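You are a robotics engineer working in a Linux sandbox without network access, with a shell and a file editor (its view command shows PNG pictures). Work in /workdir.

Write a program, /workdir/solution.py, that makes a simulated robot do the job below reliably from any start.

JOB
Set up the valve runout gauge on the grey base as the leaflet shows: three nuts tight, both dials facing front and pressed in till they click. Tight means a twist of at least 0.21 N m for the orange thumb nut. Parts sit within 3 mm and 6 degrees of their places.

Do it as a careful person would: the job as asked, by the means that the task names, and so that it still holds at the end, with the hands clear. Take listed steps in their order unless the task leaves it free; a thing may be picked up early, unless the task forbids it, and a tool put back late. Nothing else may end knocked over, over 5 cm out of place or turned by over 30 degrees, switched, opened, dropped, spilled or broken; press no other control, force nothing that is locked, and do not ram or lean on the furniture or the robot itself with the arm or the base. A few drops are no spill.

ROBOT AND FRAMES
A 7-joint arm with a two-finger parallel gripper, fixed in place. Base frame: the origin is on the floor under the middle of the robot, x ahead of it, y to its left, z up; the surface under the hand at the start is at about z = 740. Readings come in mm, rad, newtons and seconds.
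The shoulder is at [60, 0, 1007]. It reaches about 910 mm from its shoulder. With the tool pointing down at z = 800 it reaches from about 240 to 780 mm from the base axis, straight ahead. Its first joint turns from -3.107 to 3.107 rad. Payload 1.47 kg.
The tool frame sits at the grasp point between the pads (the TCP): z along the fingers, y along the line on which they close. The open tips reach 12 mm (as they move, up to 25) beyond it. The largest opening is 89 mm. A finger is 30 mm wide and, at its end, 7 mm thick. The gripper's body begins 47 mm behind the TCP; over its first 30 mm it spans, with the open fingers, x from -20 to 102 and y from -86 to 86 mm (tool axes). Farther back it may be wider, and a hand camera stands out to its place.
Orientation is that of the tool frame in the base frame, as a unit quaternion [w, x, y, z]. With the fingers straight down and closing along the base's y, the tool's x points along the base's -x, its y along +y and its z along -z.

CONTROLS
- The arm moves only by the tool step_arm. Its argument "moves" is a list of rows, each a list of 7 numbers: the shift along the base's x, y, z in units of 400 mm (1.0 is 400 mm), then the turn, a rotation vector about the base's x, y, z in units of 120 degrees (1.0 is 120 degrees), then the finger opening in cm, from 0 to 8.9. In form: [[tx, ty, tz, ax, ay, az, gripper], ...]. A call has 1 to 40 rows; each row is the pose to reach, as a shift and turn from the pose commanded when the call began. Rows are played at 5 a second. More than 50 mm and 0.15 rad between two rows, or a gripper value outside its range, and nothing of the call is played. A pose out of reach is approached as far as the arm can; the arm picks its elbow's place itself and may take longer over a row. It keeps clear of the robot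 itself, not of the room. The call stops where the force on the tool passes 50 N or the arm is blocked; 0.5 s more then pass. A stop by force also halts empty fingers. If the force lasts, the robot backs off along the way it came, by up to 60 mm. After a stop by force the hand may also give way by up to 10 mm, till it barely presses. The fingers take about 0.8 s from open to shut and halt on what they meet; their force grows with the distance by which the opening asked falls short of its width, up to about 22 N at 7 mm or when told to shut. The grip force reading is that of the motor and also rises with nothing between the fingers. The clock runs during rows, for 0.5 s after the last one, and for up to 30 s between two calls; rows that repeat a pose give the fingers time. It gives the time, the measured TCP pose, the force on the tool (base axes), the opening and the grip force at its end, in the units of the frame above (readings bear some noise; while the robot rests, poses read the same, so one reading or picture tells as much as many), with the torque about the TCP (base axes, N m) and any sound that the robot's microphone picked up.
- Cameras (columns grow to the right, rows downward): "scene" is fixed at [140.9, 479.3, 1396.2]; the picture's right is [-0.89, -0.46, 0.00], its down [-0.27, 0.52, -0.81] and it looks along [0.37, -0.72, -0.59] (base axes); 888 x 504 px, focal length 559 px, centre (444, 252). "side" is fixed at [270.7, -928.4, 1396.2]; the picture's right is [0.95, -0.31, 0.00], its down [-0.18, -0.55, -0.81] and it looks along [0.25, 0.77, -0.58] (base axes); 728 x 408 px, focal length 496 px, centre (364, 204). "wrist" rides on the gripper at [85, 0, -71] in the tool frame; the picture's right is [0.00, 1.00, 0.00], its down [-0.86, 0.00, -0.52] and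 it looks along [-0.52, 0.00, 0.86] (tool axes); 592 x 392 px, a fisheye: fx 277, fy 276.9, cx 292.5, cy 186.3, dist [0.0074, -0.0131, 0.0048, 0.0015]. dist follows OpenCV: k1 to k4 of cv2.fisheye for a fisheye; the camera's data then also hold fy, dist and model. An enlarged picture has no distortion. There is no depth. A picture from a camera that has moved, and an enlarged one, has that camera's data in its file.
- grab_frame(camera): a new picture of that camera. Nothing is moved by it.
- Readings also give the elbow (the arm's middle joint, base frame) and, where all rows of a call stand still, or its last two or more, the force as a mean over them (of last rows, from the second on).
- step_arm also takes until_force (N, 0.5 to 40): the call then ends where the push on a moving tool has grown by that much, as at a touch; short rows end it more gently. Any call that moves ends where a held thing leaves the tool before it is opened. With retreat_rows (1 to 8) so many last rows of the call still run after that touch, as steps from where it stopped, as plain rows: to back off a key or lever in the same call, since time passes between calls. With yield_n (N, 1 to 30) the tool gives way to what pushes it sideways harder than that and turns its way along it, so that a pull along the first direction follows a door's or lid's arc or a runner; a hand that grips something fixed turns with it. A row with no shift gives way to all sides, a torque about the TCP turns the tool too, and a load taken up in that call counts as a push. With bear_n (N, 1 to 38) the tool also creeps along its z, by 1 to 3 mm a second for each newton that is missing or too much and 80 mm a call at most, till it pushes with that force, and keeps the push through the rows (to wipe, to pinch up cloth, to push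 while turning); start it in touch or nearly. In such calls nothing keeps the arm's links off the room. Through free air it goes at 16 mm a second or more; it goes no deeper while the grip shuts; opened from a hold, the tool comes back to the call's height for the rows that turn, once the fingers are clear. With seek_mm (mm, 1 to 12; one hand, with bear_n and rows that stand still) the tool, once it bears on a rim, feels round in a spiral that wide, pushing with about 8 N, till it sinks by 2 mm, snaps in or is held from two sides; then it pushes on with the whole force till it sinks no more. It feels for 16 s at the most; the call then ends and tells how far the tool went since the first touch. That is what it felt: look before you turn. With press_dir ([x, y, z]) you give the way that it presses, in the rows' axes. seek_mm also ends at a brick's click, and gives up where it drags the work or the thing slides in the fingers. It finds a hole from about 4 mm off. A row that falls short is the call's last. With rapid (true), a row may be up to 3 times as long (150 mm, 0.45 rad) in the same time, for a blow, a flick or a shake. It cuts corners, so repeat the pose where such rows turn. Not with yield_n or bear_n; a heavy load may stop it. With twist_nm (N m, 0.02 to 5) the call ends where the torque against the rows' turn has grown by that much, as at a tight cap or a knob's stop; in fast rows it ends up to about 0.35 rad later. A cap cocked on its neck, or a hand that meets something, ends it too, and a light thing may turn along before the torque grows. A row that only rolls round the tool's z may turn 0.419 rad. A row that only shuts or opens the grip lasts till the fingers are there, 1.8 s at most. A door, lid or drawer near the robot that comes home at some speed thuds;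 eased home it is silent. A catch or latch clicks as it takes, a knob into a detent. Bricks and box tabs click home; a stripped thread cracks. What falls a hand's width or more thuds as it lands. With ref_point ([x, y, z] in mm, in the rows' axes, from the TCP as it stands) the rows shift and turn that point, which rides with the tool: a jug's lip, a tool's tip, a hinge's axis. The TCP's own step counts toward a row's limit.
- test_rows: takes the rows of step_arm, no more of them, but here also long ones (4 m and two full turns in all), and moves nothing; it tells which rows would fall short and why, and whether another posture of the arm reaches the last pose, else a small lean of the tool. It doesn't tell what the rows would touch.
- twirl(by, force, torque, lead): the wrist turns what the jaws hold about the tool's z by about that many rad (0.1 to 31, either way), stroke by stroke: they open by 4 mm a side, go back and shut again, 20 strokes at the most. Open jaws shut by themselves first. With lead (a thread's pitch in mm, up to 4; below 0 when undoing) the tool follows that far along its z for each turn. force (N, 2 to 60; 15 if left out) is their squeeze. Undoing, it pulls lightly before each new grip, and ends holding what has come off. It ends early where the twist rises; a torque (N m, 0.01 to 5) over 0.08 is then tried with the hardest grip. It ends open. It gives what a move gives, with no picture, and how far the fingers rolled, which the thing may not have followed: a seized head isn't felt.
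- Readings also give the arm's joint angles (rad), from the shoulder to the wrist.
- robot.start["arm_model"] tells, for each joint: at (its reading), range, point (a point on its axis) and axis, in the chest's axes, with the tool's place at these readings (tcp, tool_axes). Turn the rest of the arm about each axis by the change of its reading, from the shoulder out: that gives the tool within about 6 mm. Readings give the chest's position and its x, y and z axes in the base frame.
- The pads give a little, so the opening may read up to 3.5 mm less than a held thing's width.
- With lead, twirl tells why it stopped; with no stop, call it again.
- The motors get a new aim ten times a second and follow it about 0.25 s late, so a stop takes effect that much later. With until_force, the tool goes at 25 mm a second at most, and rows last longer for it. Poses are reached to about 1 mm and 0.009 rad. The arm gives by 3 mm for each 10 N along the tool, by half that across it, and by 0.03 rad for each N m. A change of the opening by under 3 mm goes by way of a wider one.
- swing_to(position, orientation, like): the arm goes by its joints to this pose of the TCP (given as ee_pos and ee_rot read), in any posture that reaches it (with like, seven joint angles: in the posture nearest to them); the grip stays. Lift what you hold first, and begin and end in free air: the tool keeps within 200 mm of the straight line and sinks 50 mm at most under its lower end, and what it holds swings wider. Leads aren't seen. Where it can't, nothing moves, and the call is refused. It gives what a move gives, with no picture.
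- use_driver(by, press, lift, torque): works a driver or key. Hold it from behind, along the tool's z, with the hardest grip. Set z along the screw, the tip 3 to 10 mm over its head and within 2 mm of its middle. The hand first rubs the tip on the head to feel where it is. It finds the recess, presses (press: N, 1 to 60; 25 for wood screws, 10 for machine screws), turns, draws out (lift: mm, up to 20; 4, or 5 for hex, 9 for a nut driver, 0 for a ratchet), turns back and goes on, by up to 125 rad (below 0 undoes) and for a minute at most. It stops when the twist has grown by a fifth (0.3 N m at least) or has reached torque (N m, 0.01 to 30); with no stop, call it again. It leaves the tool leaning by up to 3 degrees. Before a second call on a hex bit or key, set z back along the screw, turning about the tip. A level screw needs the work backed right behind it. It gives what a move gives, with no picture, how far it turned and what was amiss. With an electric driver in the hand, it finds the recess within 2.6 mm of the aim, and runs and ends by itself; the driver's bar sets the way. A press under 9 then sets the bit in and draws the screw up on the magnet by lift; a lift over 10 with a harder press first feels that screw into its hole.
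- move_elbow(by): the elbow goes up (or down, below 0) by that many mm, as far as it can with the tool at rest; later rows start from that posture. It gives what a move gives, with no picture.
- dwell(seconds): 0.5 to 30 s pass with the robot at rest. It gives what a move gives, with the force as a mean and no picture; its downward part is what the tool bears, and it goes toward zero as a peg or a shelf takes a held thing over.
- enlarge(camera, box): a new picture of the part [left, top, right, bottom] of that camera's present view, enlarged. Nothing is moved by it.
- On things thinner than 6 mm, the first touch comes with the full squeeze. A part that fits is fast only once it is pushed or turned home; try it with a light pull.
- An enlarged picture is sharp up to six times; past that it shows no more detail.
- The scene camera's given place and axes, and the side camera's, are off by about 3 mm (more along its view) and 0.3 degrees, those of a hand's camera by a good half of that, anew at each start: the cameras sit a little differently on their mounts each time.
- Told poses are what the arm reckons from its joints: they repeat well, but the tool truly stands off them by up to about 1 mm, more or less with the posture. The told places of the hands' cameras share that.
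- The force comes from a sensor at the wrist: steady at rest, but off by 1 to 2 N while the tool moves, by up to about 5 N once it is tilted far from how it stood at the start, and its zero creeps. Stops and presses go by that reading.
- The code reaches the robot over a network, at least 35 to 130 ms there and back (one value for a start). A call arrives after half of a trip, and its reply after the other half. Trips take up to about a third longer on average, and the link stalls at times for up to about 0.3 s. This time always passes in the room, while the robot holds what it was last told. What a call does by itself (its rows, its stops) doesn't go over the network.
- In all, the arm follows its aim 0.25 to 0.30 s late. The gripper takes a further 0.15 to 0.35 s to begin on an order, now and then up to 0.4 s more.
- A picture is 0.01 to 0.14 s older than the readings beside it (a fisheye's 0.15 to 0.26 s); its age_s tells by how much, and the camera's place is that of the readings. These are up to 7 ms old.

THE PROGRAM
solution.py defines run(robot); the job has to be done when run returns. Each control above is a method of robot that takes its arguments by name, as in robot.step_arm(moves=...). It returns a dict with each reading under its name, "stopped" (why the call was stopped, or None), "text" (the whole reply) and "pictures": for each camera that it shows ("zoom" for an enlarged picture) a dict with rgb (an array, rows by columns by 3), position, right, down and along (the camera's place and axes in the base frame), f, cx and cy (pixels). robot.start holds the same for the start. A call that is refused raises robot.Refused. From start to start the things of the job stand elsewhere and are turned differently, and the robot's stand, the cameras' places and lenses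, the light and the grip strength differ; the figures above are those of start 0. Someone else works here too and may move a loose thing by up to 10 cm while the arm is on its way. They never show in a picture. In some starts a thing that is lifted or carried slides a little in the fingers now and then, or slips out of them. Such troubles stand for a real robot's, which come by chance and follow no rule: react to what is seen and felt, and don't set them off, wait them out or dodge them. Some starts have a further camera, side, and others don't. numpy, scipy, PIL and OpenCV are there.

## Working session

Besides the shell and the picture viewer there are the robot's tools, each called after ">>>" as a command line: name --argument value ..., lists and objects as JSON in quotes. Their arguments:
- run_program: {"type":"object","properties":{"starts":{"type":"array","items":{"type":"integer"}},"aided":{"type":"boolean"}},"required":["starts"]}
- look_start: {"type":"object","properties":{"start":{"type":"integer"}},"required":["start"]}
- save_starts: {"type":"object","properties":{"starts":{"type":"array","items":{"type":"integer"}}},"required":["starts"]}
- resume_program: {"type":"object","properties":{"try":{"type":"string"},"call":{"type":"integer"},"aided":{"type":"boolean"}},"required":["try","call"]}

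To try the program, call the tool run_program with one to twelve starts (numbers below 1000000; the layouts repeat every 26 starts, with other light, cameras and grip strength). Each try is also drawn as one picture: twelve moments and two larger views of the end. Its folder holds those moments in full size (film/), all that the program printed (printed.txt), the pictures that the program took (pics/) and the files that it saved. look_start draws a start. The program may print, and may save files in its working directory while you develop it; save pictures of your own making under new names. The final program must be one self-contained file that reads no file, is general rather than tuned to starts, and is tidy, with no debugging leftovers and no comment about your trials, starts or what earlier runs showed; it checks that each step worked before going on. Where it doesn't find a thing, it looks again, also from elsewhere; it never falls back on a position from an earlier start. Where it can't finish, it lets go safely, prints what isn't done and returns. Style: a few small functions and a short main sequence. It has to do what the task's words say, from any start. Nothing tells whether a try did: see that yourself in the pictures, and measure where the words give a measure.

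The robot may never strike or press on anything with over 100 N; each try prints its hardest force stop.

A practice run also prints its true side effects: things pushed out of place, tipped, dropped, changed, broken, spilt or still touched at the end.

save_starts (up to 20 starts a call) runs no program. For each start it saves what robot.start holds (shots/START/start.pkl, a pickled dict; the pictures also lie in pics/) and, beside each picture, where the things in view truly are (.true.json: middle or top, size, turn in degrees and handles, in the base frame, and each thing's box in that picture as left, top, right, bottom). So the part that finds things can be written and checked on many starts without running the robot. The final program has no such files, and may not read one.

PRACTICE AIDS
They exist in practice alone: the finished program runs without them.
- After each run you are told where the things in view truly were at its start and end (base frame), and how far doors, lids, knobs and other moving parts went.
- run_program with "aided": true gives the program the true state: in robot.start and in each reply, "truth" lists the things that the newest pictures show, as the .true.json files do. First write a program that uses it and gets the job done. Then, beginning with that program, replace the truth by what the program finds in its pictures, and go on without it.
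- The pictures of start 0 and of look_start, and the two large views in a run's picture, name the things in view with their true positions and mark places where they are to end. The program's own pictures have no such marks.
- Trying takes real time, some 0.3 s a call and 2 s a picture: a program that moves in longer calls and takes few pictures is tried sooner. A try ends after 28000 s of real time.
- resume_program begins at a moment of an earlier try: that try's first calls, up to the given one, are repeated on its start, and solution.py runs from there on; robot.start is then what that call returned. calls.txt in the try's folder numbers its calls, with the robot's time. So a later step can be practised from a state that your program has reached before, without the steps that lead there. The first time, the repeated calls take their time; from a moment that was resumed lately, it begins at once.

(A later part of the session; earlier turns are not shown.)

```bash
cd /workdir && sed -n 1,440p solution.py
```

```text
"""Builds the valve runout gauge from the loose parts on the bench, in the leaflet's order.

Every thing is a union of convex solids. Its pose is found by fitting the solids' edges to
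pictures of the hand camera, on the bench as well as in the hand. Lengths are in mm, poses
are 4 x 4 matrices in the robot's base frame.
"""
import collections
import contextlib
import functools
import itertools
import math
import re

import cv2
import numpy as np
from scipy.optimize import least_squares
from scipy.spatial import ConvexHull, cKDTree
from scipy.spatial.transform import Rotation

X, Y, Z = np.eye(3)
inv, norm = np.linalg.inv, np.linalg.norm


# ---------------------------------------------------------------- poses and shapes

def shift(*offset):
    T = np.eye(4)
    T[:3, 3] = np.hstack(offset)
    return T


def turn(axis, degrees):
    T = np.eye(4)
    T[:3, :3] = cv2.Rodrigues(np.asarray(axis, float) * math.radians(degrees))[0]
    return T


def apply(T, points):
    return np.asarray(points, float) @ T[:3, :3].T + T[:3, 3]


def rotvec(T):
    return Rotation.from_matrix(T[:3, :3]).as_rotvec()


def nudged(T, delta):
    """T shifted by delta[:3] and turned about its own origin by the vector delta[3:]."""
    moved = shift(T[:3, 3] + delta[:3])
    moved[:3, :3] = cv2.Rodrigues(np.asarray(delta[3:], float))[0] @ T[:3, :3]
    return moved


def difference(A, B):
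    """The delta that nudges B into A."""
    return np.r_[A[:3, 3] - B[:3, 3], rotvec(A @ inv(B))]


def box(xs, ys, zs, corner=0):
    """Corner points of a box whose upright edges may be rounded."""
    arc = np.radians(np.arange(0, 91, 15))
    outline = [(x - sx * corner * (1 - math.cos(a)), y - sy * corner * (1 - math.sin(a)))
               for x, sx in zip(xs, (-1, 1)) for y, sy in zip(ys, (-1, 1)) for a in arc]
    return np.array([(x, y, z) for x, y in outline for z in zs], float)


def slab(outline, ys):
    """Corner points of an outline in x and z that is drawn out along y."""
    return np.array([(x, y, z) for x, z in outline for y in ys], float)


def circle(centre, axis, radius, count=None):
    count = count or (16 if radius < 6 else 32)
    angle = (np.arange(count) + 0.5) * 2 * np.pi / count
    u, v = np.roll(axis, 1), np.roll(axis, 2)
    return centre + radius * (1 + 3.3 / count ** 2) * (
        np.outer(np.cos(angle), u) + np.outer(np.sin(angle), v))


def rod(foot, axis, *profile):
    """Corner points of a turned piece, given as (height, radius) pairs."""
    count = 16 if max(r for _, r in profile) < 6 else 32
    return np.vstack([circle(np.add(foot, h * axis), axis, r, count) for h, r in profile])


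def thinned(points, spacing):
    return points[np.unique((points / spacing).round(), axis=0, return_index=True)[1]]


class Shape:
    """Convex solids and circular marks (centre, normal, radius), sampled along their edges.

    stress tells how much each solid's edges count, where small solids tell the thing from others.
    glint is the width of the highlights on a shiny thing, which aren't edges.
    """

    def __init__(self, solids, marks=(), spacing=2.5, stress=itertools.repeat(1), glint=0.0):
        self.glint = glint
        self.hulls = [ConvexHull(points) for points in solids]
        self.planes = [np.unique(h.equations.round(5), axis=0) for h in self.hulls]
        self.corners = [h.points[h.vertices] for h in self.hulls]
        rows = []
        for hull, factor in zip(self.hulls, stress):
            for a, b, n1, n2 in self.hull_edges(hull):
                count = max(1, round(norm(b - a) / spacing))
                weight, crease = factor * norm(b - a) / count / spacing, n1 @ n2 < 0.8
                rows += [np.r_[a + (b - a) * (k + 0.5) / count, (b - a) / norm(b - a), n1, n2,
                               weight, crease] for k in range(count)]
        rows = np.array(rows)
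        rows = rows[sum(self.depth(p, rows[:, :3]) < 0.02 for p in self.planes) < 2]
        for centre, normal, radius in marks:
            points = circle(centre, normal, radius, 16)
            points = centre + (points - centre) * radius / norm(points[0] - centre)
            rows = np.vstack([rows] + [np.r_[p, np.cross(normal, p - centre) / radius, normal,
                                             normal, 1, 1] for p in points])
        self.points, self.tangents, self.left, self.right = np.split(rows[:, :12], 4, axis=1)
        self.weights, self.creases = rows[:, 12], rows[:, 13] > 0
        self.vertices = np.vstack(self.corners)
        self.centre = (self.vertices.min(0) + self.vertices.max(0)) / 2
        self.radius = norm(self.vertices - self.centre, axis=1).max()
        faces = np.vstack([self.scatter(h.points[corners], 2 * spacing)
                           for h in self.hulls for corners in h.simplices])
        self.skin = np.vstack([thinned(self.points, spacing), thinned(faces, 2 * spacing)])

    @staticmethod
    def scatter(triangle, spacing):
        count = math.ceil(norm(triangle - np.roll(triangle, 1, 0), axis=1).max() / spacing)
        a, b = np.triu_indices(count + 1)
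        return np.c_[a, b - a, count - b] @ triangle / count

    @staticmethod
    def hull_edges(hull):
        for i, near in enumerate(hull.neighbors):
            for j in near[near > i]:
                n1, n2 = hull.equations[i, :3], hull.equations[j, :3]
                if n1 @ n2 < 0.9999:
                    a, b = hull.points[np.intersect1d(hull.simplices[i], hull.simplices[j])]
                    yield a, b, n1, n2

    @staticmethod
    def depth(planes, points):
        return (points @ planes[:, :3].T + planes[:, 3]).max(1)

    def holds(self, points, margin=0.0):
        return np.any([self.depth(planes, points) < margin for planes in self.planes], axis=0)

    def near_sight(self, eye, points):
        rays = (points - eye) / norm(points - eye, axis=1, keepdims=True)
        return (norm(self.centre - eye) ** 2 - (rays @ (self.centre - eye)) ** 2 < self.radius ** 2).any()

    def hides(self, eye, points, margin=-0.1):
        """Whether the shape, grown by margin, lies between eye and each point (own frame)."""
        hidden = np.zeros(len(points), bool)
        for planes in self.planes if self.near_sight(eye, points) else ():
            start = planes[:, :3] @ eye + planes[:, 3] - margin
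            slope = (points - eye) @ planes[:, :3].T
            cut = -start / np.where(abs(slope) < 1e-9, 1e-9, slope)
            enter = np.where(slope < 0, cut, 0).max(1)
            leave = np.where(slope >= 0, cut, 1).min(1)
            hidden |= enter < leave
        return hidden

    def facing(self, eye):
        """Indices of the edge samples that are turned toward eye (own frame)."""
        sight = eye - self.points
        a, b = (sight * self.left).sum(1) > 0, (sight * self.right).sum(1) > 0
        return np.flatnonzero((a != b) | (a & self.creases))

    def outline(self, eye):
        shown = self.facing(eye)
        return shown[~self.hides(eye, self.points[shown])]


# ---------------------------------------------------------------- the things of the job

def pin(x, y, bottom, top, radius, bevel=1.0):
    return rod((x, y, 0), Z, (bottom, radius), (top - bevel, radius), (top, radius - bevel))


def both_halves(outline, ys):
    return [slab([(side * x, z) for x, z in outline], ys) for side in (-1, 1)]


BENCH = 740.0
PLATE = np.vstack([box((-77 + i, 83 - i), (-134 + i, 66 - i), (-d, d - 16), 1.8 - i)
                   for i, d in ((0, 1.75), (0.23, 0.88), (0.88, 0.23), (1.75, 0))])
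SHAPES = {
    "base": Shape(
        [PLATE, box((-70, -36), (-32.5, -13.5), (0, 29.7)),
         pin(-63, -23, 29.7, 44, 3), pin(-46, -23, 29.7, 59.5, 4),
         pin(48, 27, 0, 92, 4), pin(69, 27, 0, 83, 3),
         pin(48, -54, 0, 78, 4), pin(69, -54, 0, 69, 3)]
        + [pin(x, y, 0, 12, 3) for x in (-15, 15) for y in (0, -80, -115)]
        + [pin(x, y, 0, 2, 4.5, 0) for x in (-67, 73) for y in (-124, 56)],
        [((0, y, 0.3), Z, 5) for y in (0, -80, -115)]),
    "leaflet": Shape([apply(turn(Y, 29), box((0, 1.5), (-210, 210), (1, 304)))], spacing=5),
    "holder": Shape([box((-24, 24), (-60, 60), (0, 46), 1.5)],
                    [((0, y, z), Z, r) for y in (-34, 34) for z, r in ((46, 5.6), (45, 4.5))]),
    "rest": Shape([box((-14, 14), (-50, 50), (0, 12))]
                  + [box(xs, ys, (12, 27)) for xs in ((-14, -4), (4, 14))
                     for ys in ((-48, -38), (32, 42))]),
    "vee": Shape(both_halves([(0, 0), (22, 0), (22, 30), (9, 30), (0, 21)], (-7, 7))),
    "stop": Shape([slab([(-22, 0), (22, 0), (22, 24), (10, 38), (-10, 38), (-22, 24)], (-7, 7)),
                   rod((0, 0, 26), Y, (-11.5, 4), (-10.5, 5), (10.5, 5), (11.5, 4))]),
    "valve": Shape([rod((0, 0, 0), Y, (-65, 3.5), (-60, 3.5)), rod((0, 0, 0), Y, (-60, 3.5), (47.5, 3.5)),
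                    rod((0, 0, 0), Y, (47.5, 3.5), (55, 6.3)),
                    rod((0, 0, 0), Y, (55, 6.3), (61, 15), (62.6, 18), (63.6, 18), (65, 17))],
                   stress=(4, 0.6, 1.5, 1), glint=3),
    "roller": Shape([box((-25, 12), (-10, 10), (0, 18), 4.3),
                     box((11, 51), (5.6, 9.1), (6.8, 17)), box((11, 51), (-9.1, -5.6), (6.8, 17)),
                     rod((46, 0, 11), Y, (-4.9, 11), (4.9, 11))],
                    [((x, 0, z), n, r) for x, r in ((0, 4.5), (-17, 3.5))
                     for z, n in ((18, Z), (0, -Z))]),
    "nut": Shape([rod((0, 0, 0), Z, (0, 14), (16, 14))],
                 [((0, 0, 16), Z, 4.2), ((0, 0, 0), -Z, 4.2)]),
    "black": Shape([rod((0, 0, 0), Z, (0, 10), (66, 10))], [((0, 0, 66), Z, 6)]),
    "brass": Shape([rod((0, 0, 0), Z, (0, 10), (52, 10))], [((0, 0, 52), Z, 6)]),
    "arm": Shape([box((-60, 30), (-11, 11), (0, 14), 7)],
                 [((x, 0, z), n, r) for x, r in ((0, 4.5), (21, 3.5)) for z, n in ((14, Z), (0, -Z))]
                 + [((-48, 0, 14), Z, 8), ((-48, 0, 14), Z, 6), ((-48, 0, 0), -Z, 4.5)]),
    "dial": Shape([rod((0, 0, 0), X, (-9, 20.3), (-8.3, 21), (-5, 21)),
                   rod((0, 0, 0), X, (-5, 19.2), (8.2, 19.2)),
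                   rod((0, 0, 0), Z, (-25, 7), (-17, 7)), rod((0, 0, 0), Z, (19, 3), (29, 3)),
                   rod((0, 0, 0), Z, (-48.4, 2), (-44.8, 4), (-25, 4)),
                   rod((0, 0, 0), Z, (-61, 1), (-59, 2), (-48.4, 2))],
                  [((-9, 0, 0), -X, 19.3)], stress=(0.4, 0.4, 1.5, 3, 3, 2)),
}

# Ranges of hue, saturation and brightness, in a picture whose bench has BENCH_COLOUR.
BENCH_COLOUR = (0.62, 0.6, 0.5)
GREY, WOOD = ((-60, 300), (0, 0.13), (0.2, 9)), ((26, 38), (0.27, 0.62), (0.3, 9))
COLOURS = {
    "base": GREY, "leaflet": GREY, "holder": WOOD, "rest": WOOD, "dial": GREY,
    "vee": ((190, 245), (0.15, 1), (0.08, 9)), "arm": ((85, 160), (0.14, 1), (0.1, 9)),
    "stop": ((-15, 16), (0.33, 1), (0.15, 9)), "nut": ((15, 29), (0.42, 1), (0.3, 9)),
    "roller": ((36, 54), (0.42, 1), (0.3, 9)), "brass": ((30, 62), (0.36, 1), (0.2, 9)),
    "black": ((-60, 300), (0, 0.45), (0, 0.48)), "valve": ((-60, 300), (0, 0.3), (0, 0.62))}

# The turns that leave a thing looking the same, and the ways it lies on the bench (usual first).
FLIPS = [np.eye(4), turn(Z, 180)]
SPINS = [turn(Z, angle) for angle in range(0, 360, 30)]
TWINS = {kind: [np.eye(4)] for kind in SHAPES}
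TWINS.update(vee=FLIPS, stop=FLIPS, holder=FLIPS, valve=[turn(Y, a) for a in range(0, 360, 30)])
UP, ON_END, SIDES = np.eye(4), turn(Y, 90), [turn(X, 90), turn(X, -90)]
LYING = {kind: [UP] for kind in SHAPES}
LYING.update(
    vee=[UP, SIDES[0], ON_END, turn(X, 180)], stop=[UP, turn(X, 78), ON_END, turn(X, 180)],
    roller=[UP, *SIDES, turn(Y, 176)], arm=[UP, *SIDES, turn(X, 180)],
    valve=[turn(X, 6.5), turn(X, -90)],
    dial=[turn(Y, a) for a in (90, -90, 103, -103)] + [turn(X, a) for a in (72, -72, 128, -128)])
TUBES = ("nut", "black", "brass")
for name in TUBES:
    TWINS[name], LYING[name] = SPINS, [UP, ON_END]
# A nut looks nearly the same from both ends, but takes the thread only one way up.
OTHER_END = shift(0, 0, 16) @ turn(X, 180)

# Where a thing lies or stands in its wooden keeper.
KEEPERS = {"valve": ("rest", [flip @ shift(0, y, 25) for flip in FLIPS for y in (-5, 0, 5)]),
           "dial": ("holder", [shift(0, y, 71) @ spin for y in (-34, 34) for spin in SPINS])}


def laid(kind, lie):
    """The pose of a thing that is turned by lie and touches the bench, with its middle over the origin."""
    T = lie @ shift(-SHAPES[kind].centre)
    return shift(0, 0, BENCH - apply(T, SHAPES[kind].vertices)[:, 2].min()) @ T


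class Thing:
    def __init__(self, kind, pose):
        self.kind, self.shape, self.pose, self.seated = kind, SHAPES[kind], pose, False

    @property
    def centre(self):
        return apply(self.pose, self.shape.centre)

    @property
    def skin(self):
        return apply(self.pose, self.shape.skin)

    def overlaps(self, other):
        return (norm(other.centre - self.centre) < 12
                or other.shape.holds(apply(inv(other.pose), self.skin), 1).mean() > 0.15)


# The seats in the leaflet's order: kind, place on the base, and how far the thing slides in.
SEATS = [
    ("stop", (0, -115, 0), 12), ("vee", (0, -80, 0), 12), ("vee", (0, 0, 0), 12),
    ("valve", (0, -38, 26), 10), ("roller", (-46, -23, 29.7), 30), ("nut", (-46, -23, 47.7), 12),
    ("black", (48, 27, 0), 92), ("brass", (48, -54, 0), 78),
    ("arm", (48, -54, 52), 26), ("arm", (48, 27, 66), 26),
    ("nut", (48, -54, 66), 12), ("nut", (48, 27, 80), 12),
    ("dial", (0, -54, 91), 36), ("dial", (0, 27, 105), 36)]


# ---------------------------------------------------------------- pictures

REACHES = (5, 2.5, 1.2, 0.8)    # how far from a model's edge a fit searches, round by round


class View:
    """An undistorted picture of the hand camera, with the hand's pose and gap at that time."""

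    def __init__(self, picture, tool, gap, mount_error, balance=None):
        rgb = cv2.GaussianBlur(picture["rgb"].astype(np.float32), (0, 0), 1.0)
        self.log, self.size = np.log(rgb + 25), np.array(rgb.shape[1::-1])
        self.f, self.centre = picture["f"], np.array([picture["cx"], picture["cy"]]) - 0.5
        self.told = shift(picture["position"])
        axes = np.column_stack([picture[k] for k in ("right", "down", "along")])
        self.told[:3, :3] = Rotation.from_matrix(axes).as_matrix()
        self.pose, self.tool, self.hand = self.told @ mount_error, tool, (fingers(round(gap)), tool)
        self.clear = ~self.silhouette(*self.hand, grown=4)
        self.balance = np.median(rgb[self.clear], axis=0) if balance is None else balance
        self.hsv = cv2.cvtColor((rgb / self.balance * BENCH_COLOUR).astype(np.float32), cv2.COLOR_RGB2HSV)
        self.hsv[..., 0] = (self.hsv[..., 0] + 60) % 360 - 60
        self.hsv[..., 2] /= np.percentile(self.hsv[..., 2][self.clear], 75)

    def project(self, points):
        local = apply(inv(self.pose), points)
        depth = np.maximum(local[..., 2:], 1)
        return self.centre + self.f * local[..., :2] / depth, depth[..., 0]

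    def on_level(self, pixels, height):
        """The points at that height which show at the pixels."""
        rays = np.c_[(pixels - self.centre) / self.f, np.ones(len(pixels))] @ self.pose[:3, :3].T
        return self.pose[:3, 3] + rays * (height - self.pose[2, 3]) / np.minimum(rays[:, 2:], -0.05)

    def shows(self, pixels):
        """Whether the pixels lie in the picture and beside the hand."""
        inside = ((pixels > 2) & (pixels < self.size - 3)).all(-1)
        return inside & self.at(self.clear, pixels)

    def at(self, image, pixels):
        u, v = np.moveaxis(np.clip(pixels + 0.5, 0, self.size - 1).astype(int), -1, 0)
        return image[v, u]

    def silhouette(self, shape, T, grown=0):
        mask = np.zeros(self.size[::-1], np.uint8)
        for corners in shape.corners:
            pixels = np.clip(self.project(apply(T, corners))[0], -9000, 9000)
            cv2.fillConvexPoly(mask, cv2.convexHull(pixels.round().astype(np.int32)), 1)
        return cv2.dilate(mask, np.ones((2 * grown + 1,) * 2)) > 0

    def coloured(self, colour):
        return (cv2.inRange(self.hsv, *np.transpose(colour)) > 0) & self.clear

    def edge_maps(self):
        """For eight directions: how well an edge across that direction shows near each pixel."""
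        small = cv2.resize(self.log, None, fx=0.5, fy=0.5, interpolation=cv2.INTER_AREA)
        gy, gx = np.gradient(small, axis=(0, 1))
        twice = ((gx + 1j * gy) ** 2).sum(2)
        slope = np.sqrt(abs(twice))
        strength = np.clip((slope - 0.025) / (slope + 0.05), 0, 1)
        maps = [strength * np.clip(np.cos(np.angle(twice) - k * np.pi / 4), 0, 1) for k in range(8)]
        return np.array([cv2.GaussianBlur(cv2.dilate(m.astype(np.float32), np.ones((3, 3))), (0, 0), 1)
                         for m in maps])


def sample(image, pixels):
    pixels = pixels.astype(np.float32)
    return cv2.remap(image, pixels[..., 0], pixels[..., 1], cv2.INTER_LINEAR,
                     borderMode=cv2.BORDER_REPLICATE)


def edge_offsets(view, shape, T, reach, blockers):
    """Searches the picture across each visible edge sample, for reach mm to both sides.

    Returns per sample: how a nudge of T moves it across its edge, the offsets and strengths
    of the picture's edges there, its weight and the size of a pixel.
    """
    eye = view.pose[:3, 3]
    shown = shape.outline(apply(inv(T), eye))
    points = apply(T, shape.points[shown])
    pixels = view.project(points)[0]
    keep = ((pixels > 2) & (pixels < view.size - 3)).all(1)
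    for other, place in [view.hand, *blockers]:
        keep[keep] = ~other.hides(apply(inv(place), eye), apply(inv(place), points[keep]), 0.3)
    shown, points = shown[keep], points[keep]
    if len(shown) < 8:
        return None
    tangents = shape.tangents[shown] @ T[:3, :3].T
    across = np.cross(tangents, points - eye)
    seen_length = norm(across, axis=1) / norm(points - eye, axis=1)
    across /= norm(across, axis=1, keepdims=True)
    pixels, depth = view.project(points)
    along = view.project(points + tangents * 0.1)[0] - pixels
    normal = along[:, ::-1] * (1, -1) / (norm(along, axis=1, keepdims=True) + 1e-9)
    pixel = 0.1 / ((view.project(points + across * 0.1)[0] - pixels) * normal).sum(1)
    size = np.median(abs(pixel))
    count = int(np.clip((reach + shape.glint) / size, 3, 60)) + 2
    steps = np.arange(-count, count + 1)
    lines = pixels[:, None] + steps[:, None] * normal[:, None]
    beside = normal[:, None, ::-1] * (1.5, -1.5)
    profile = sum(sample(view.log, lines + k * beside) for k in (-1, 0, 1)) / 3
    if shape.glint:
        highlight = np.ones((1, 2 * round(shape.glint / 2 / size) + 1))
        profile = cv2.morphologyEx(profile, cv2.MORPH_OPEN, highlight)
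    slope = norm(profile[:, 2:] - profile[:, :-2], axis=2) / 2
    a, b, c = slope[:, :-2], slope[:, 1:-1], slope[:, 2:]
    peak = (b > a) & (b >= c)
    offsets = steps[2:-2] + np.where(peak, (a - c) / np.minimum(2 * (a - 2 * b + c), -1e-9), 0)
    strength = peak * np.clip((b - 0.012) / (b + 0.03), 0, 1)
    motion = np.c_[across, np.cross(points - T[:3, 3], across)]
    return motion, offsets * pixel[:, None], strength, shape.weights[shown] * seen_length, abs(pixel)


def fit(shape, guess, views, spread, blockers=(), reaches=REACHES, axes=np.eye(4)):
    """Moves the shape from guess till its edges lie on those of the pictures.

    spread holds how far it may shift along (mm) and turn about (degrees) the given axes.
    Returns the pose and the share of its visible edges that the pictures bear out, with an
    allowance for a shiny thing, whose outline mirrors its surroundings.
    """
    frame = np.kron(np.eye(2), axes[:3, :3])
    prior = frame @ np.diag(np.r_[spread[:3], np.radians(spread[3:])] ** -2.0) @ frame.T
    T, share = guess, 0.0
    for reach in reaches:
        found = [f for f in (edge_offsets(v, shape, T, reach, blockers) for v in views) if f]
        if not found:
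            return guess, 0.0
        away, delta = difference(T, guess), np.zeros(6)
        for blur in np.linspace(0.6, 0.25, 6) * reach:
            matrix, vector, borne = prior.copy(), -prior @ away, []
            for motion, offsets, strength, weight, pixel in found:
                width = np.maximum(1.2 * pixel, max(blur, 0.3 + shape.glint / 10))[:, None]
                odds = strength * np.exp(-0.5 * ((offsets - (motion @ delta)[:, None]) / width) ** 2)
                total = odds.sum(1) + 1e-9
                support = total / (total + 0.15)
                trust = weight * support / (3 * width[:, 0]) ** 2
                matrix += motion.T @ (motion * trust[:, None])
                vector += motion.T @ (trust * (odds * offsets).sum(1) / total)
                borne.append((weight @ np.minimum(total / 0.3, 1), weight.sum()))
            delta = np.linalg.solve(matrix, vector)
        T, share = nudged(T, delta), np.divide(*np.sum(borne, axis=0))
    return T, share * (1 + shape.glint / 18)


# ---------------------------------------------------------------- finding things

FLAT, PROPPED = (5, 5, 0.3, 0.3, 0.3, 6), (5, 5, 6, 10, 10, 8)
SOCKETS = {("dial", "holder"), ("dial", "arm")}
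```

```bash
cd /workdir && sed -n 440,870p solution.py
```

```text
SOCKETS = {("dial", "holder"), ("dial", "arm")}
# How a thing is taken to lie: as it is laid out, on any of its sides, or as it may have fallen.
USUAL, ANY_SIDE, ANYHOW = range(3)
Clues = collections.namedtuple("Clues", "mask edges")


def ranked(pairs):
    return sorted(pairs, key=lambda pair: -pair[0])


def headings(kind, T, count):
    """The pose T turned to count headings, less those that look alike."""
    angles = np.arange(count) * 360 / count
    for twin in TWINS[kind][1:]:
        spin = T @ twin @ inv(T)
        if spin[2, 2] > 0.999:
            angles = angles[angles < (179.9 if spin[0, 0] < -0.999 else 1)]
    return [turn(Z, angle) @ T for angle in angles]


def any_lies(kind):
    """Turns that bring each side and each corner of a thing to the top; the long valve only tilts."""
    if kind == "valve":
        return [turn(X, pitch) for pitch in range(-30, 31, 10)]
    if kind in TUBES:
        return [turn(X, pitch) for pitch in range(0, 91, 18)]
    lies = []
    for pitch, spin in itertools.product(range(-90, 91, 30), range(0, 360, 30)):
        lie = turn(X, pitch) @ turn(Y, spin)
        if all((lie @ twin)[2] @ old[2] < 0.92 for old in lies for twin in TWINS[kind]):
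            lies.append(lie)
    return lies


def templates(kind, manner):
    """Poses in which a thing of the kind may lie over the origin."""
    if manner == ANYHOW:
        lies = [shift(0, 0, BENCH + 39) @ lie @ shift(-SHAPES[kind].centre) for lie in any_lies(kind)]
    else:
        lies = [laid(kind, lie) for lie in LYING[kind][:1 if manner == USUAL and kind != "dial" else None]]
        lies += [shift(0, 0, BENCH + 25)] if kind == "valve" else []
    return [T for lie in lies for T in headings(kind, lie, 4 * math.ceil(SHAPES[kind].radius / 5))]


def template_scores(view, shape, T, spots, clues):
    """How well the picture fits the shape at the pose T, shifted to each of the spots."""
    middle = shift(spots.mean(0)) @ T
    shown = shape.facing(apply(inv(middle), view.pose[:3, 3]))
    length = np.cumsum(shape.weights[shown])
    shown = shown[np.searchsorted(length, np.linspace(0.3, length[-1] - 0.3, 48))]
    edge = apply(middle, shape.points[shown])
    along = view.project(edge + shape.tangents[shown] @ T[:3, :3].T)[0] - view.project(edge)[0]
    direction = np.round(np.arctan2(along[:, 0], -along[:, 1]) * 8 / np.pi).astype(int) % 8
    core = apply(T, 0.3 * shape.centre + 0.7 * shape.skin[::len(shape.skin) // 12])
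    scores = view.at(clues.mask, view.project(core + spots[:, None])[0]).mean(1) ** 0.5
    good = scores > 0.55
    pixels = view.project(apply(T, shape.points[shown]) + spots[good, None])[0]
    u, v = np.moveaxis(np.clip(pixels / 2 + 0.25, 0, view.size // 2 - 1).astype(int), -1, 0)
    scores[good] *= np.where(view.shows(pixels), clues.edges[direction, v, u], 0.15).mean(1)
    return scores * good


def unexplained(kind, view, known, manner):
    """The pixels that have the kind's colour and the picture's edges, less those of the known things."""
    mask, lines = view.coloured(COLOURS[kind]), np.zeros(view.edge_maps.shape[1:], np.uint8)
    for thing in known:
        bears = {"rest": USUAL, "base": ANY_SIDE}.get(thing.kind, ANYHOW if thing.seated else math.inf)
        if manner < bears or thing.kind == kind:
            mask &= ~view.silhouette(thing.shape, thing.pose, 1)
        shown = thing.shape.outline(apply(inv(thing.pose), view.pose[:3, 3])) if manner != USUAL else []
        pixels = view.project(apply(thing.pose, thing.shape.points[shown]))[0]
        u, v = (pixels[view.shows(pixels)] / 2 + 0.25).astype(int).T
        lines[v, u] = 1
    return Clues(mask, view.edge_maps * np.where(cv2.dilate(lines, np.ones((5, 5))), np.float32(0.4), 1))


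def tiles(shape, height, view, mask):
    """Spots of the bench over which the shape's middle may be, in groups that lie close together."""
    step = max(2.5, shape.radius / 25)
    seeds = cv2.morphologyEx(mask.astype(np.uint8), cv2.MORPH_OPEN, np.ones((2, 2)))
    spots = view.on_level(np.argwhere(cv2.dilate(seeds, np.ones((7, 7)))[::2, ::2])[:, ::-1] * 2, height)
    spots = spots[(spots[:, 0] > 270) & (spots[:, 0] < 930)]
    spots = np.unique((spots / step).round() * (step, step, 0), axis=0)
    groups = np.unique(spots // (32 * step), axis=0, return_inverse=True)[1].ravel()
    return [spots[groups == group] for group in set(groups) if sum(groups == group) > 8]


def best_spot(shape, T, spots, views, clues):
    """The best score of the shape at T shifted to one of the spots, and that pose."""
    scores = np.sort([template_scores(view, shape, T, spots, clues[view]) for view in views], axis=0)
    scores = scores[len(views) // 3:].mean(0)
    return scores.max(), shift(spots[scores.argmax()]) @ T


def guesses(kind, clues, manner):
    """Scored poses at which the views, by their clues, may show a thing of the kind."""
    shape, poses = SHAPES[kind], templates(kind, manner)
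    height = apply(poses[0], shape.centre)[2]
    for view in clues:
        for spots in tiles(shape, height, view, clues[view].mask):
            near = best_views(clues, spots.mean(0) + height * Z, 4)
            flat = (best_spot(shape, T, spots, [view], clues) for T in poses)
            if manner != ANYHOW:
                yield from flat
            elif len(near) > 1 and view in near[-2:]:
                for _, T in ranked(flat)[:25]:
                    sight = view.pose[:3, 3] - apply(T, shape.centre)
                    line_of_sight = np.outer(np.arange(-36, 80, 3), sight / sight[2])
                    yield best_spot(shape, T, line_of_sight, near, clues)


def solids(things):
    return [(thing.shape, thing.pose) for thing in things]


def crossing(kind, T, known):
    """The share of a thing at T that would lie inside the known things."""
    skin, centre = apply(T, SHAPES[kind].skin[::5]), apply(T, SHAPES[kind].centre)
    return sum(other.shape.holds(apply(inv(other.pose), skin), -1.5).mean() for other in known
               if norm(other.centre - centre) < other.shape.radius + SHAPES[kind].radius
               and (kind, other.kind) not in SOCKETS)


def colour_match(kind, T, views, known):
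    """How far a thing at T would have its colour, where the views show it."""
    shape, matches = SHAPES[kind], []
    core = apply(T, 0.25 * shape.centre + 0.75 * shape.skin[::5])
    for view in views:
        points = core
        for other, place in solids(known):
            points = points[~other.hides(apply(inv(place), view.pose[:3, 3]), apply(inv(place), points))]
        pixels = view.project(points)[0]
        matches += list(view.at(view.coloured(COLOURS[kind]), pixels[view.shows(pixels)]))
    enough = 0.22 if kind in ("valve", "dial", "brass") else 0.5
    return min(1, sum(matches) / max(len(matches), len(core) / 2) / enough)


def wrong_side(T, views):
    """The share of the views in which a dial at T shows its other side: only the face has print."""
    wrong, patch = [], np.mgrid[0:1, -11:11:0.8, -11:11:0.8][:, 0].transpose(1, 2, 0)
    for view in views:
        sight = apply(inv(T), view.pose[:3, 3])
        pixels = view.project(apply(T, patch + 8.4 * np.sign(sight[0]) * X))[0]
        if abs(sight[0]) > 0.4 * norm(sight) and view.shows(pixels).all():
            ink = cv2.morphologyEx(sample(view.log, pixels).mean(2), cv2.MORPH_BLACKHAT, np.ones((7, 7)))
            wrong.append((np.percentile(ink[2:-2, 2:-2], 97) > 0.035) != (sight[0] < 0))
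    return np.mean(wrong or 0)


def judge(kind, T, views, known, spread, reaches=REACHES):
    """Fits a thing of the kind from the guess T; returns how sure it is and its pose."""
    T, share = fit(SHAPES[kind], T, views, spread, solids(known), reaches)
    sunk = max(0, BENCH - 1.5 - apply(T, SHAPES[kind].vertices)[:, 2].min())
    flaws = 3 * crossing(kind, T, known) + sunk / 20 + (0.3 * wrong_side(T, views) if kind == "dial" else 0)
    return share * colour_match(kind, T, views, known) ** 0.5 - flaws, T


def propped(kind, sure, T, views, known):
    """Tries whether a thing that fits poorly at T lies a little aside or is propped up."""
    shape, centre = SHAPES[kind], shift(apply(T, SHAPES[kind].centre))
    if not (views and 0.3 < sure < 0.9):
        return sure, T
    level = np.delete(T[:3, :3].T, abs(T[2, :3]).argmax(), axis=0)
    sight = np.mean([view.pose[:3, 3] for view in views], axis=0) - centre[:3, 3]
    tries = [judge(kind, shift(9 * axis) @ T, views, known, FLAT) for axis in (*level, *-level)]
    for axis, nearer in itertools.product((0 * Z, *level, *-level), (0, 10) if len(views) > 1 else (0,)):
        tilted = shift(nearer * sight / sight[2]) @ centre @ turn(axis, 14) @ inv(centre) @ T
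        rise = max(0, BENCH - apply(tilted, shape.vertices)[:, 2].min())
        tries.append(judge(kind, shift(0, 0, rise) @ tilted, views, known, PROPPED))
    best, pose = ranked(tries)[0]
    return propped(kind, best - 0.04, pose, views, known) if best > sure + 0.06 else (sure, T)


def best_views(views, point, count=3):
    """The views that show the point best."""
    def worth(view):
        pixel, depth = view.project(point)
        return view.f / depth * (1.5 - abs(pixel - view.centre).max() / view.centre[0])
    return sorted((v for v in views if v.shows(v.project(point)[0])), key=worth)[-count:]


def search(kind, views, known, manner=USUAL):
    """Fits of things of the kind that aren't known yet, as (sureness, pose), the best first."""
    shape, tried, found = SHAPES[kind], [], []
    marks = shape.vertices[::max(1, len(shape.vertices) // 8)]
    clues = {view: unexplained(kind, view, known, manner) for view in views}
    for score, T in ranked(guesses(kind, clues, manner)):
        if len(found) == (24 if manner == ANYHOW else 12) or score < 0.15:
            break
        if all(abs(apply(T, marks) - old).max() > 14 for old in tried) and crossing(kind, T, known) < 0.2:
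            tried += [apply(T @ twin, marks) for twin in TWINS[kind]]
            near = best_views(views, apply(T, shape.centre))
            if manner == ANYHOW:
                T = fit(shape, T, near, PROPPED, solids(known), (8, 5, 3))[0]
            found.append(judge(kind, T, near, known, PROPPED if manner == ANYHOW else FLAT))
    return ranked(found)


def find_leaflet(base, views):
    """The leaflet leans against the wall, somewhere behind the base."""
    places = [base.pose @ shift(x, y, -16) for x in (100, 120) for y in range(-200, 201, 20)]
    fits = [fit(SHAPES["leaflet"], T, views, (10, 10, 0.3, 0.3, 1, 2), reaches=(12, 6, 3, 1.5))
            for T in places]
    return Thing("leaflet", max(fits, key=lambda f: f[1])[0])


def calibrate(base, views):
    """Finds how the hand camera sits off its told place, from views of the base from several sides."""
    middle, sightings = shift(base.shape.centre), {}
    for view in views:
        pose, share = fit(base.shape, base.pose, [view], (7, 7, 7, 1, 1, 1), reaches=(14, 9, *REACHES))
        if share > 0.75:
            sightings[view] = inv(view.pose) @ pose @ middle

    def misfits(guess):
        mount, pose = nudged(np.eye(4), guess[:6]), nudged(base.pose, guess[6:])
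        misses = [difference(view.told @ mount @ seen, pose @ middle) for view, seen in sightings.items()]
        return np.r_[np.ravel(np.reshape(misses, (-1, 6)) / np.repeat([0.6, 0.005], 3)),
                     guess[:6] / (2.5, 2.5, 4, 0.003, 0.003, 0.003), guess[6:] / (50, 50, 50, 1, 1, 1),
                     (pose[2, 3] - BENCH - 16) / 0.3, pose[2, :2] / 0.0005]

    best = least_squares(misfits, np.zeros(12), loss="soft_l1", x_scale="jac").x
    base.pose = nudged(base.pose, best[6:])
    return nudged(np.eye(4), best[:6])


# ---------------------------------------------------------------- the arm's reach and bulk

SHOULDER = np.array([60.0, 0.0, 1007.0])
REACH = 641.0
DOWN = turn(X, 180)
CAMERA = shift(85, 0, -71) @ turn(Y, -31.1) @ turn(Z, 90)


def fingertip(gap):
    """How far the fingers reach beyond the TCP."""
    return math.sqrt(55 ** 2 - (gap / 2 - 9) ** 2) - 30


def hand_boxes(width, gap):
    """Low and high corners of the boxes that hold the hand's half at +y, from width to gap."""
    h, tip = gap / 2, fingertip(width)
    return np.array([
        ((-16, h, tip - 39), (16, h + 7, tip)), ((-7.5, h, tip - 45), (7.5, h + 14, tip - 8)),
        ((-14, h - 2, tip - 60), (14, h + 24, tip - 41)),
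        ((-14, h - 12, tip - 85), (14, h + 34, tip - 49)),
        ((-7, 30, -95), (7, min(h + 51, 87), tip - 58 - gap / 8)),
        ((-20, -52, -80), (31, 52, -45)), ((-38, -52, -150), (38, 52, -76)),
        ((-53, -53, -280), (53, 53, -140)), ((-56, -18, -120), (0, 18, -77)),
        ((74, -22, -96), (110, 22, -62)), ((30, -15, -126), (90, 15, -85))])


@functools.lru_cache(None)
def fingers(gap):
    return Shape([box(*corners.T) * (1, side, 1) for corners in hand_boxes(gap, gap)[:6]
                  for side in (-1, 1)], spacing=50)


def wrists(tools):
    """For tool poses: the wrist's centre, its distance from the shoulder, its bend and its roll."""
    x, y, z, tcp = np.moveaxis(tools[..., :3, :], -1, 0)
    flange = tcp - 247 * z - SHOULDER
    unit = lambda v: v / (norm(v, axis=-1, keepdims=True) + 1e-9)
    across = lambda v: unit(v - (v * z).sum(-1, keepdims=True) * z)
    outward = unit(flange * (1, 1, 0))
    offset = across(outward + 0.5 * Z * (z * outward).sum(-1, keepdims=True).clip(0))
    wrist = flange - 76 * offset
    far = norm(wrist, axis=-1)
    pitch = (np.arcsin(wrist[..., 2] / far) - 0.22
             - np.arccos(np.clip((far ** 2 + 34700) / (702 * far), -1, 1)))[..., None]
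    forearm = np.cos(pitch) * unit(wrist * (1, 1, 0)) + np.sin(pitch) * Z
    return (wrist + SHOULDER, far, np.arccos(np.clip((forearm * z).sum(-1), -1, 1)),
            np.arctan2(-(offset * y).sum(-1), (offset * x).sum(-1)))


def strain(tools):
    """How hard the arm finds these poses; infinite where it can't reach them."""
    _, far, bend, roll = wrists(tools)
    lean = np.degrees(np.arccos(np.clip(-tools[..., 2, 2], -1, 1)))
    cost = ((lean / 38) ** 2 + np.clip((far - 610) / 30, 0, None) + np.clip(2 - bend / 0.25, 0, None)
            + np.clip((abs(roll) - 2.6) / 0.4, 0, None))
    beyond = (far > REACH) | (far < 230) | (lean > 68) | ((abs(roll) > 2.95) & (far > 600))
    return np.where(beyond, np.inf, cost)


def within_reach(T):
    """T, drawn toward the shoulder as far as the arm needs it."""
    for _ in range(4):
        wrist, far = wrists(T)[:2]
        inward = (SHOULDER - wrist) * (1, 1, 0)
        T = shift(inward / norm(inward) * max(far - REACH - 2, 0)) @ T
    return T


def box_distance(points, boxes):
    outside = np.maximum(np.maximum(boxes[:, 0] - points[:, None], points[:, None] - boxes[:, 1]), 0)
    return math.sqrt(np.einsum("ijk,ijk->ij", outside, outside).min(initial=1e4))


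def bench_room(tools, boxes):
    """The height of the hand's lowest corner above the bench."""
    up = tools[..., 2, :3] * 1.0
    up[..., 1] = -abs(up[..., 1])
    lowest = up @ boxes.mean(1).T - abs(up) @ np.ptp(boxes, axis=1).T / 2
    return np.minimum(lowest.min(-1) + tools[..., 2, 3], wrists(tools)[0][..., 2] - 62) - BENCH


def room(tool, boxes, points, enough=20.0):
    """The least distance between the hand and the points, counted up to enough."""
    local = (points - tool[:3, 3]) @ tool[:3, :3]
    local[:, 1] = abs(local[:, 1])
    near = ((local > boxes.min((0, 1)) - enough) & (local < boxes.max((0, 1)) + enough)).all(1)
    return min(box_distance(local[near], boxes), enough)


def to_polar(T):
    """A pose as bearing, radius and height about the shoulder, lean (two numbers) and roll."""
    x, y = T[:2, 3] - SHOULDER[:2]
    local = turn(Z, -math.degrees(math.atan2(y, x))) @ T
    axis = np.cross(-Z, local[:3, 2])
    lean = axis * math.atan2(norm(axis), -local[2, 2]) / (norm(axis) + 1e-12)
    upright = inv(nudged(DOWN, np.r_[0, 0, 0, lean])) @ local
    return np.r_[math.atan2(y, x), math.hypot(x, y), T[2, 3], lean[:2],
                 math.atan2(upright[1, 0], upright[0, 0])]


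def from_polar(polar):
    bearing, radius, height, lean_x, lean_y, roll = polar
    local = nudged(DOWN, np.r_[radius, 0, height, lean_x, lean_y, 0]) @ turn(Z, math.degrees(roll))
    return shift(SHOULDER[:2], 0) @ turn(Z, math.degrees(bearing)) @ local


def sweep(*corners):
    """Poses, one for each row, along straight lines between polar corners."""
    poses = []
    for a, b in zip(corners, corners[1:]):
        marks = [from_polar(a + (b - a) * k / 12) for k in range(13)]
        steps = np.array([difference(B, A) for A, B in zip(marks, marks[1:])])
        count = 12 * max(norm(steps[:, :3], axis=1).max() / 42, norm(steps[:, 3:], axis=1).max() / 0.14)
        count = math.ceil(count - 1e-3)
        poses += [within_reach(from_polar(a + (b - a) * (k + 1) / count)) for k in range(count)]
    return poses


def line(start, goal, step=40.0):
    delta = difference(goal, start)
    count = max(1, math.ceil(norm(delta[:3]) / step), math.ceil(norm(delta[3:]) / 0.13))
    return [nudged(start, delta * (k + 1) / count) for k in range(count)]


# ---------------------------------------------------------------- planning grips and hand-overs

SPARE = 10.0        # how much wider than a thing the fingers open
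HOVER = 60.0        # how far short of a grip the hand stops to look
HAND_OVER = 4.0     # the cost of setting a thing down and taking it again
SNAG = 2.5          # the cost of a pose of the tool in which something has gone wrong
RANDOM = np.random.default_rng(0)

# Where the pads may bear: closing axis, width, and the middle and half sides of the patch.
PINCHES = {
    "vee": [(Y, 14, (0, 0, 14), (22, 0, 13)), (X, 44, (0, 0, 15), (0, 7, 15))],
    "stop": [(X, 44, (0, 0, 13), (0, 7, 11)), (Y, 23, (0, 0, 26), (2, 0, 2))],
    "valve": [(X, 7, (0, 5, 0), (0, 26, 0))],
    "roller": [(Y, 20, (-3, 0, 9), (12, 0, 9)), (X, 82, (16, 0, 11), (0, 1, 1)),
               (Z, 18, (-5, 0, 9), (14, 9, 0))],
    "arm": [(Y, 22, (-15, 0, 7), (38, 0, 7)), (Z, 14, (-15, 0, 7), (38, 10, 0))],
    "nut": [(Y, 28, (0, 0, 8), (0, 0, 8))],
    "black": [(Y, 20, (0, 0, 44), (0, 0, 22))],
    "brass": [(Y, 20, (0, 0, 32), (0, 0, 20))],
    "dial": [(Y, 42, (-2, 0, 0), (6, 0, 0)), (X, 17, (0, 0, 0), (0, 10, 10)),
             (Y, 8, (0, 0, -35), (0, 0, 10))]}
LAST_RESORTS = (82, 8)      # the widths of the weak grips: along the roller arm, and on a dial's stem
# How far a thing may be tipped about its x and its y (degrees) and still fall on its feet.
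TIPS = {"arm": (42, 69), "roller": (32, 60), "nut": (40, 40), "vee": (12, 42), "stop": (10, 35)}
# By the width gripped: the turns that carry a grip round a dial's bezel or round its stem.
ROUND_THE_DIAL = {42: [turn(X, angle) for angle in (15, -15, 30, -30, 45, -45)],
                  8: [turn(Z, angle) for angle in range(15, 180, 15)], 17: []}

# A place for a thing: its pose, the thing that bears it, how far it slides in from above,
# and whether it is the thing's seat in the gauge.
Place = collections.namedtuple("Place", "pose owner lift final", defaults=(None, 0, False))
# Tool poses in a thing's frame, with the thing's width, the fingers' opening and a cost for each.
Grips = collections.namedtuple("Grips", "poses widths openings costs")
# One carry: the tool's pose for taking the thing, the thing's pose in the hand, and where it goes.
Step = collections.namedtuple("Step", "cost thing tool held width opening place")


@functools.lru_cache(None)
def grips(kind):
    """All good tool poses for holding a thing of the kind, in the thing's frame."""
    found = []
    for axis, width, middle, half in PINCHES[kind]:
        patch = np.array(list(itertools.product(*(np.linspace(-h, h, h + 1) for h in half)))) + middle
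        tip, boxes = fingertip(width), hand_boxes(width, width + SPARE)
        for roll, angle in itertools.product((0, 180), range(0, 360, 15)):
            facing = shift(middle) @ turn(axis, angle) @ turn(np.cross(Y, axis), 90) @ turn(Z, roll)
            for bite, offset in itertools.product((-7, -4, -1, 2, 5, 8, 11, 15, 20), (0, -5, 5, -10, 10)):
                tool = facing @ shift(offset, 0, bite - tip)
                x, _, z = apply(inv(tool), patch).T
                depth = np.minimum(16 - abs(x), 19.5 - abs(z - tip + 19.5))
                if depth.max() > 4 and room(tool, boxes, SHAPES[kind].skin, 3) > 2:
                    borne = patch[depth > 0]
                    cost = (6 / (2 + norm(borne.std(0))) + norm(borne.mean(0) - middle) / 12
                            + max(0, 9 - depth.max()) / 3 + abs(offset) / 30)
                    found.append((tool, width, min(width + SPARE, 89), cost))
    if kind == "dial":
        found += [(spin @ tool, width, opening, cost + 0.6) for tool, width, opening, cost in found
                  for spin in ROUND_THE_DIAL[width] if cost < 2.2
                  and room(spin @ tool, hand_boxes(width, opening), SHAPES[kind].skin, 3) > 2]
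    poses, widths, openings, costs = map(np.array, zip(*found))
    return Grips(poses, widths, openings, costs + 4 * np.isin(widths, LAST_RESORTS))


def tightness(gap, least):
    return np.where(gap < least, np.inf, np.clip((least + 3.5 - gap) / 1.9, 0, None) ** 2)


def prospects(kind, ways, place):
    """The tool's poses and their costs on an empty bench, for each twin and grip at the place."""
    tools = place.pose @ np.array(TWINS[kind])[:, None] @ ways.poses
    cost = np.where(tools[..., 2, 2] < -0.37, ways.costs, np.inf)
    if kind == "nut" and place.lift:
        off_axis = norm(apply(inv(place.pose), tools[..., :3, 3])[..., :2], axis=-1)
        cost[(tools[..., 2, 2] > -0.995) | (off_axis > 2.5)] = np.inf
    for width, opening in set(zip(ways.widths, ways.openings)):
        some = np.isfinite(cost) & (ways.widths == width)
        cost[some] += tightness(bench_room(tools[some], hand_boxes(width, opening)), 1.5)
    some = np.isfinite(cost)
    before = shift(0, 0, place.lift + 5) @ tools[some] if place.lift else tools[some] @ shift(0, 0, -25)
    cost[some] += np.maximum(strain(tools[some]), strain(before))
    return tools, cost
```

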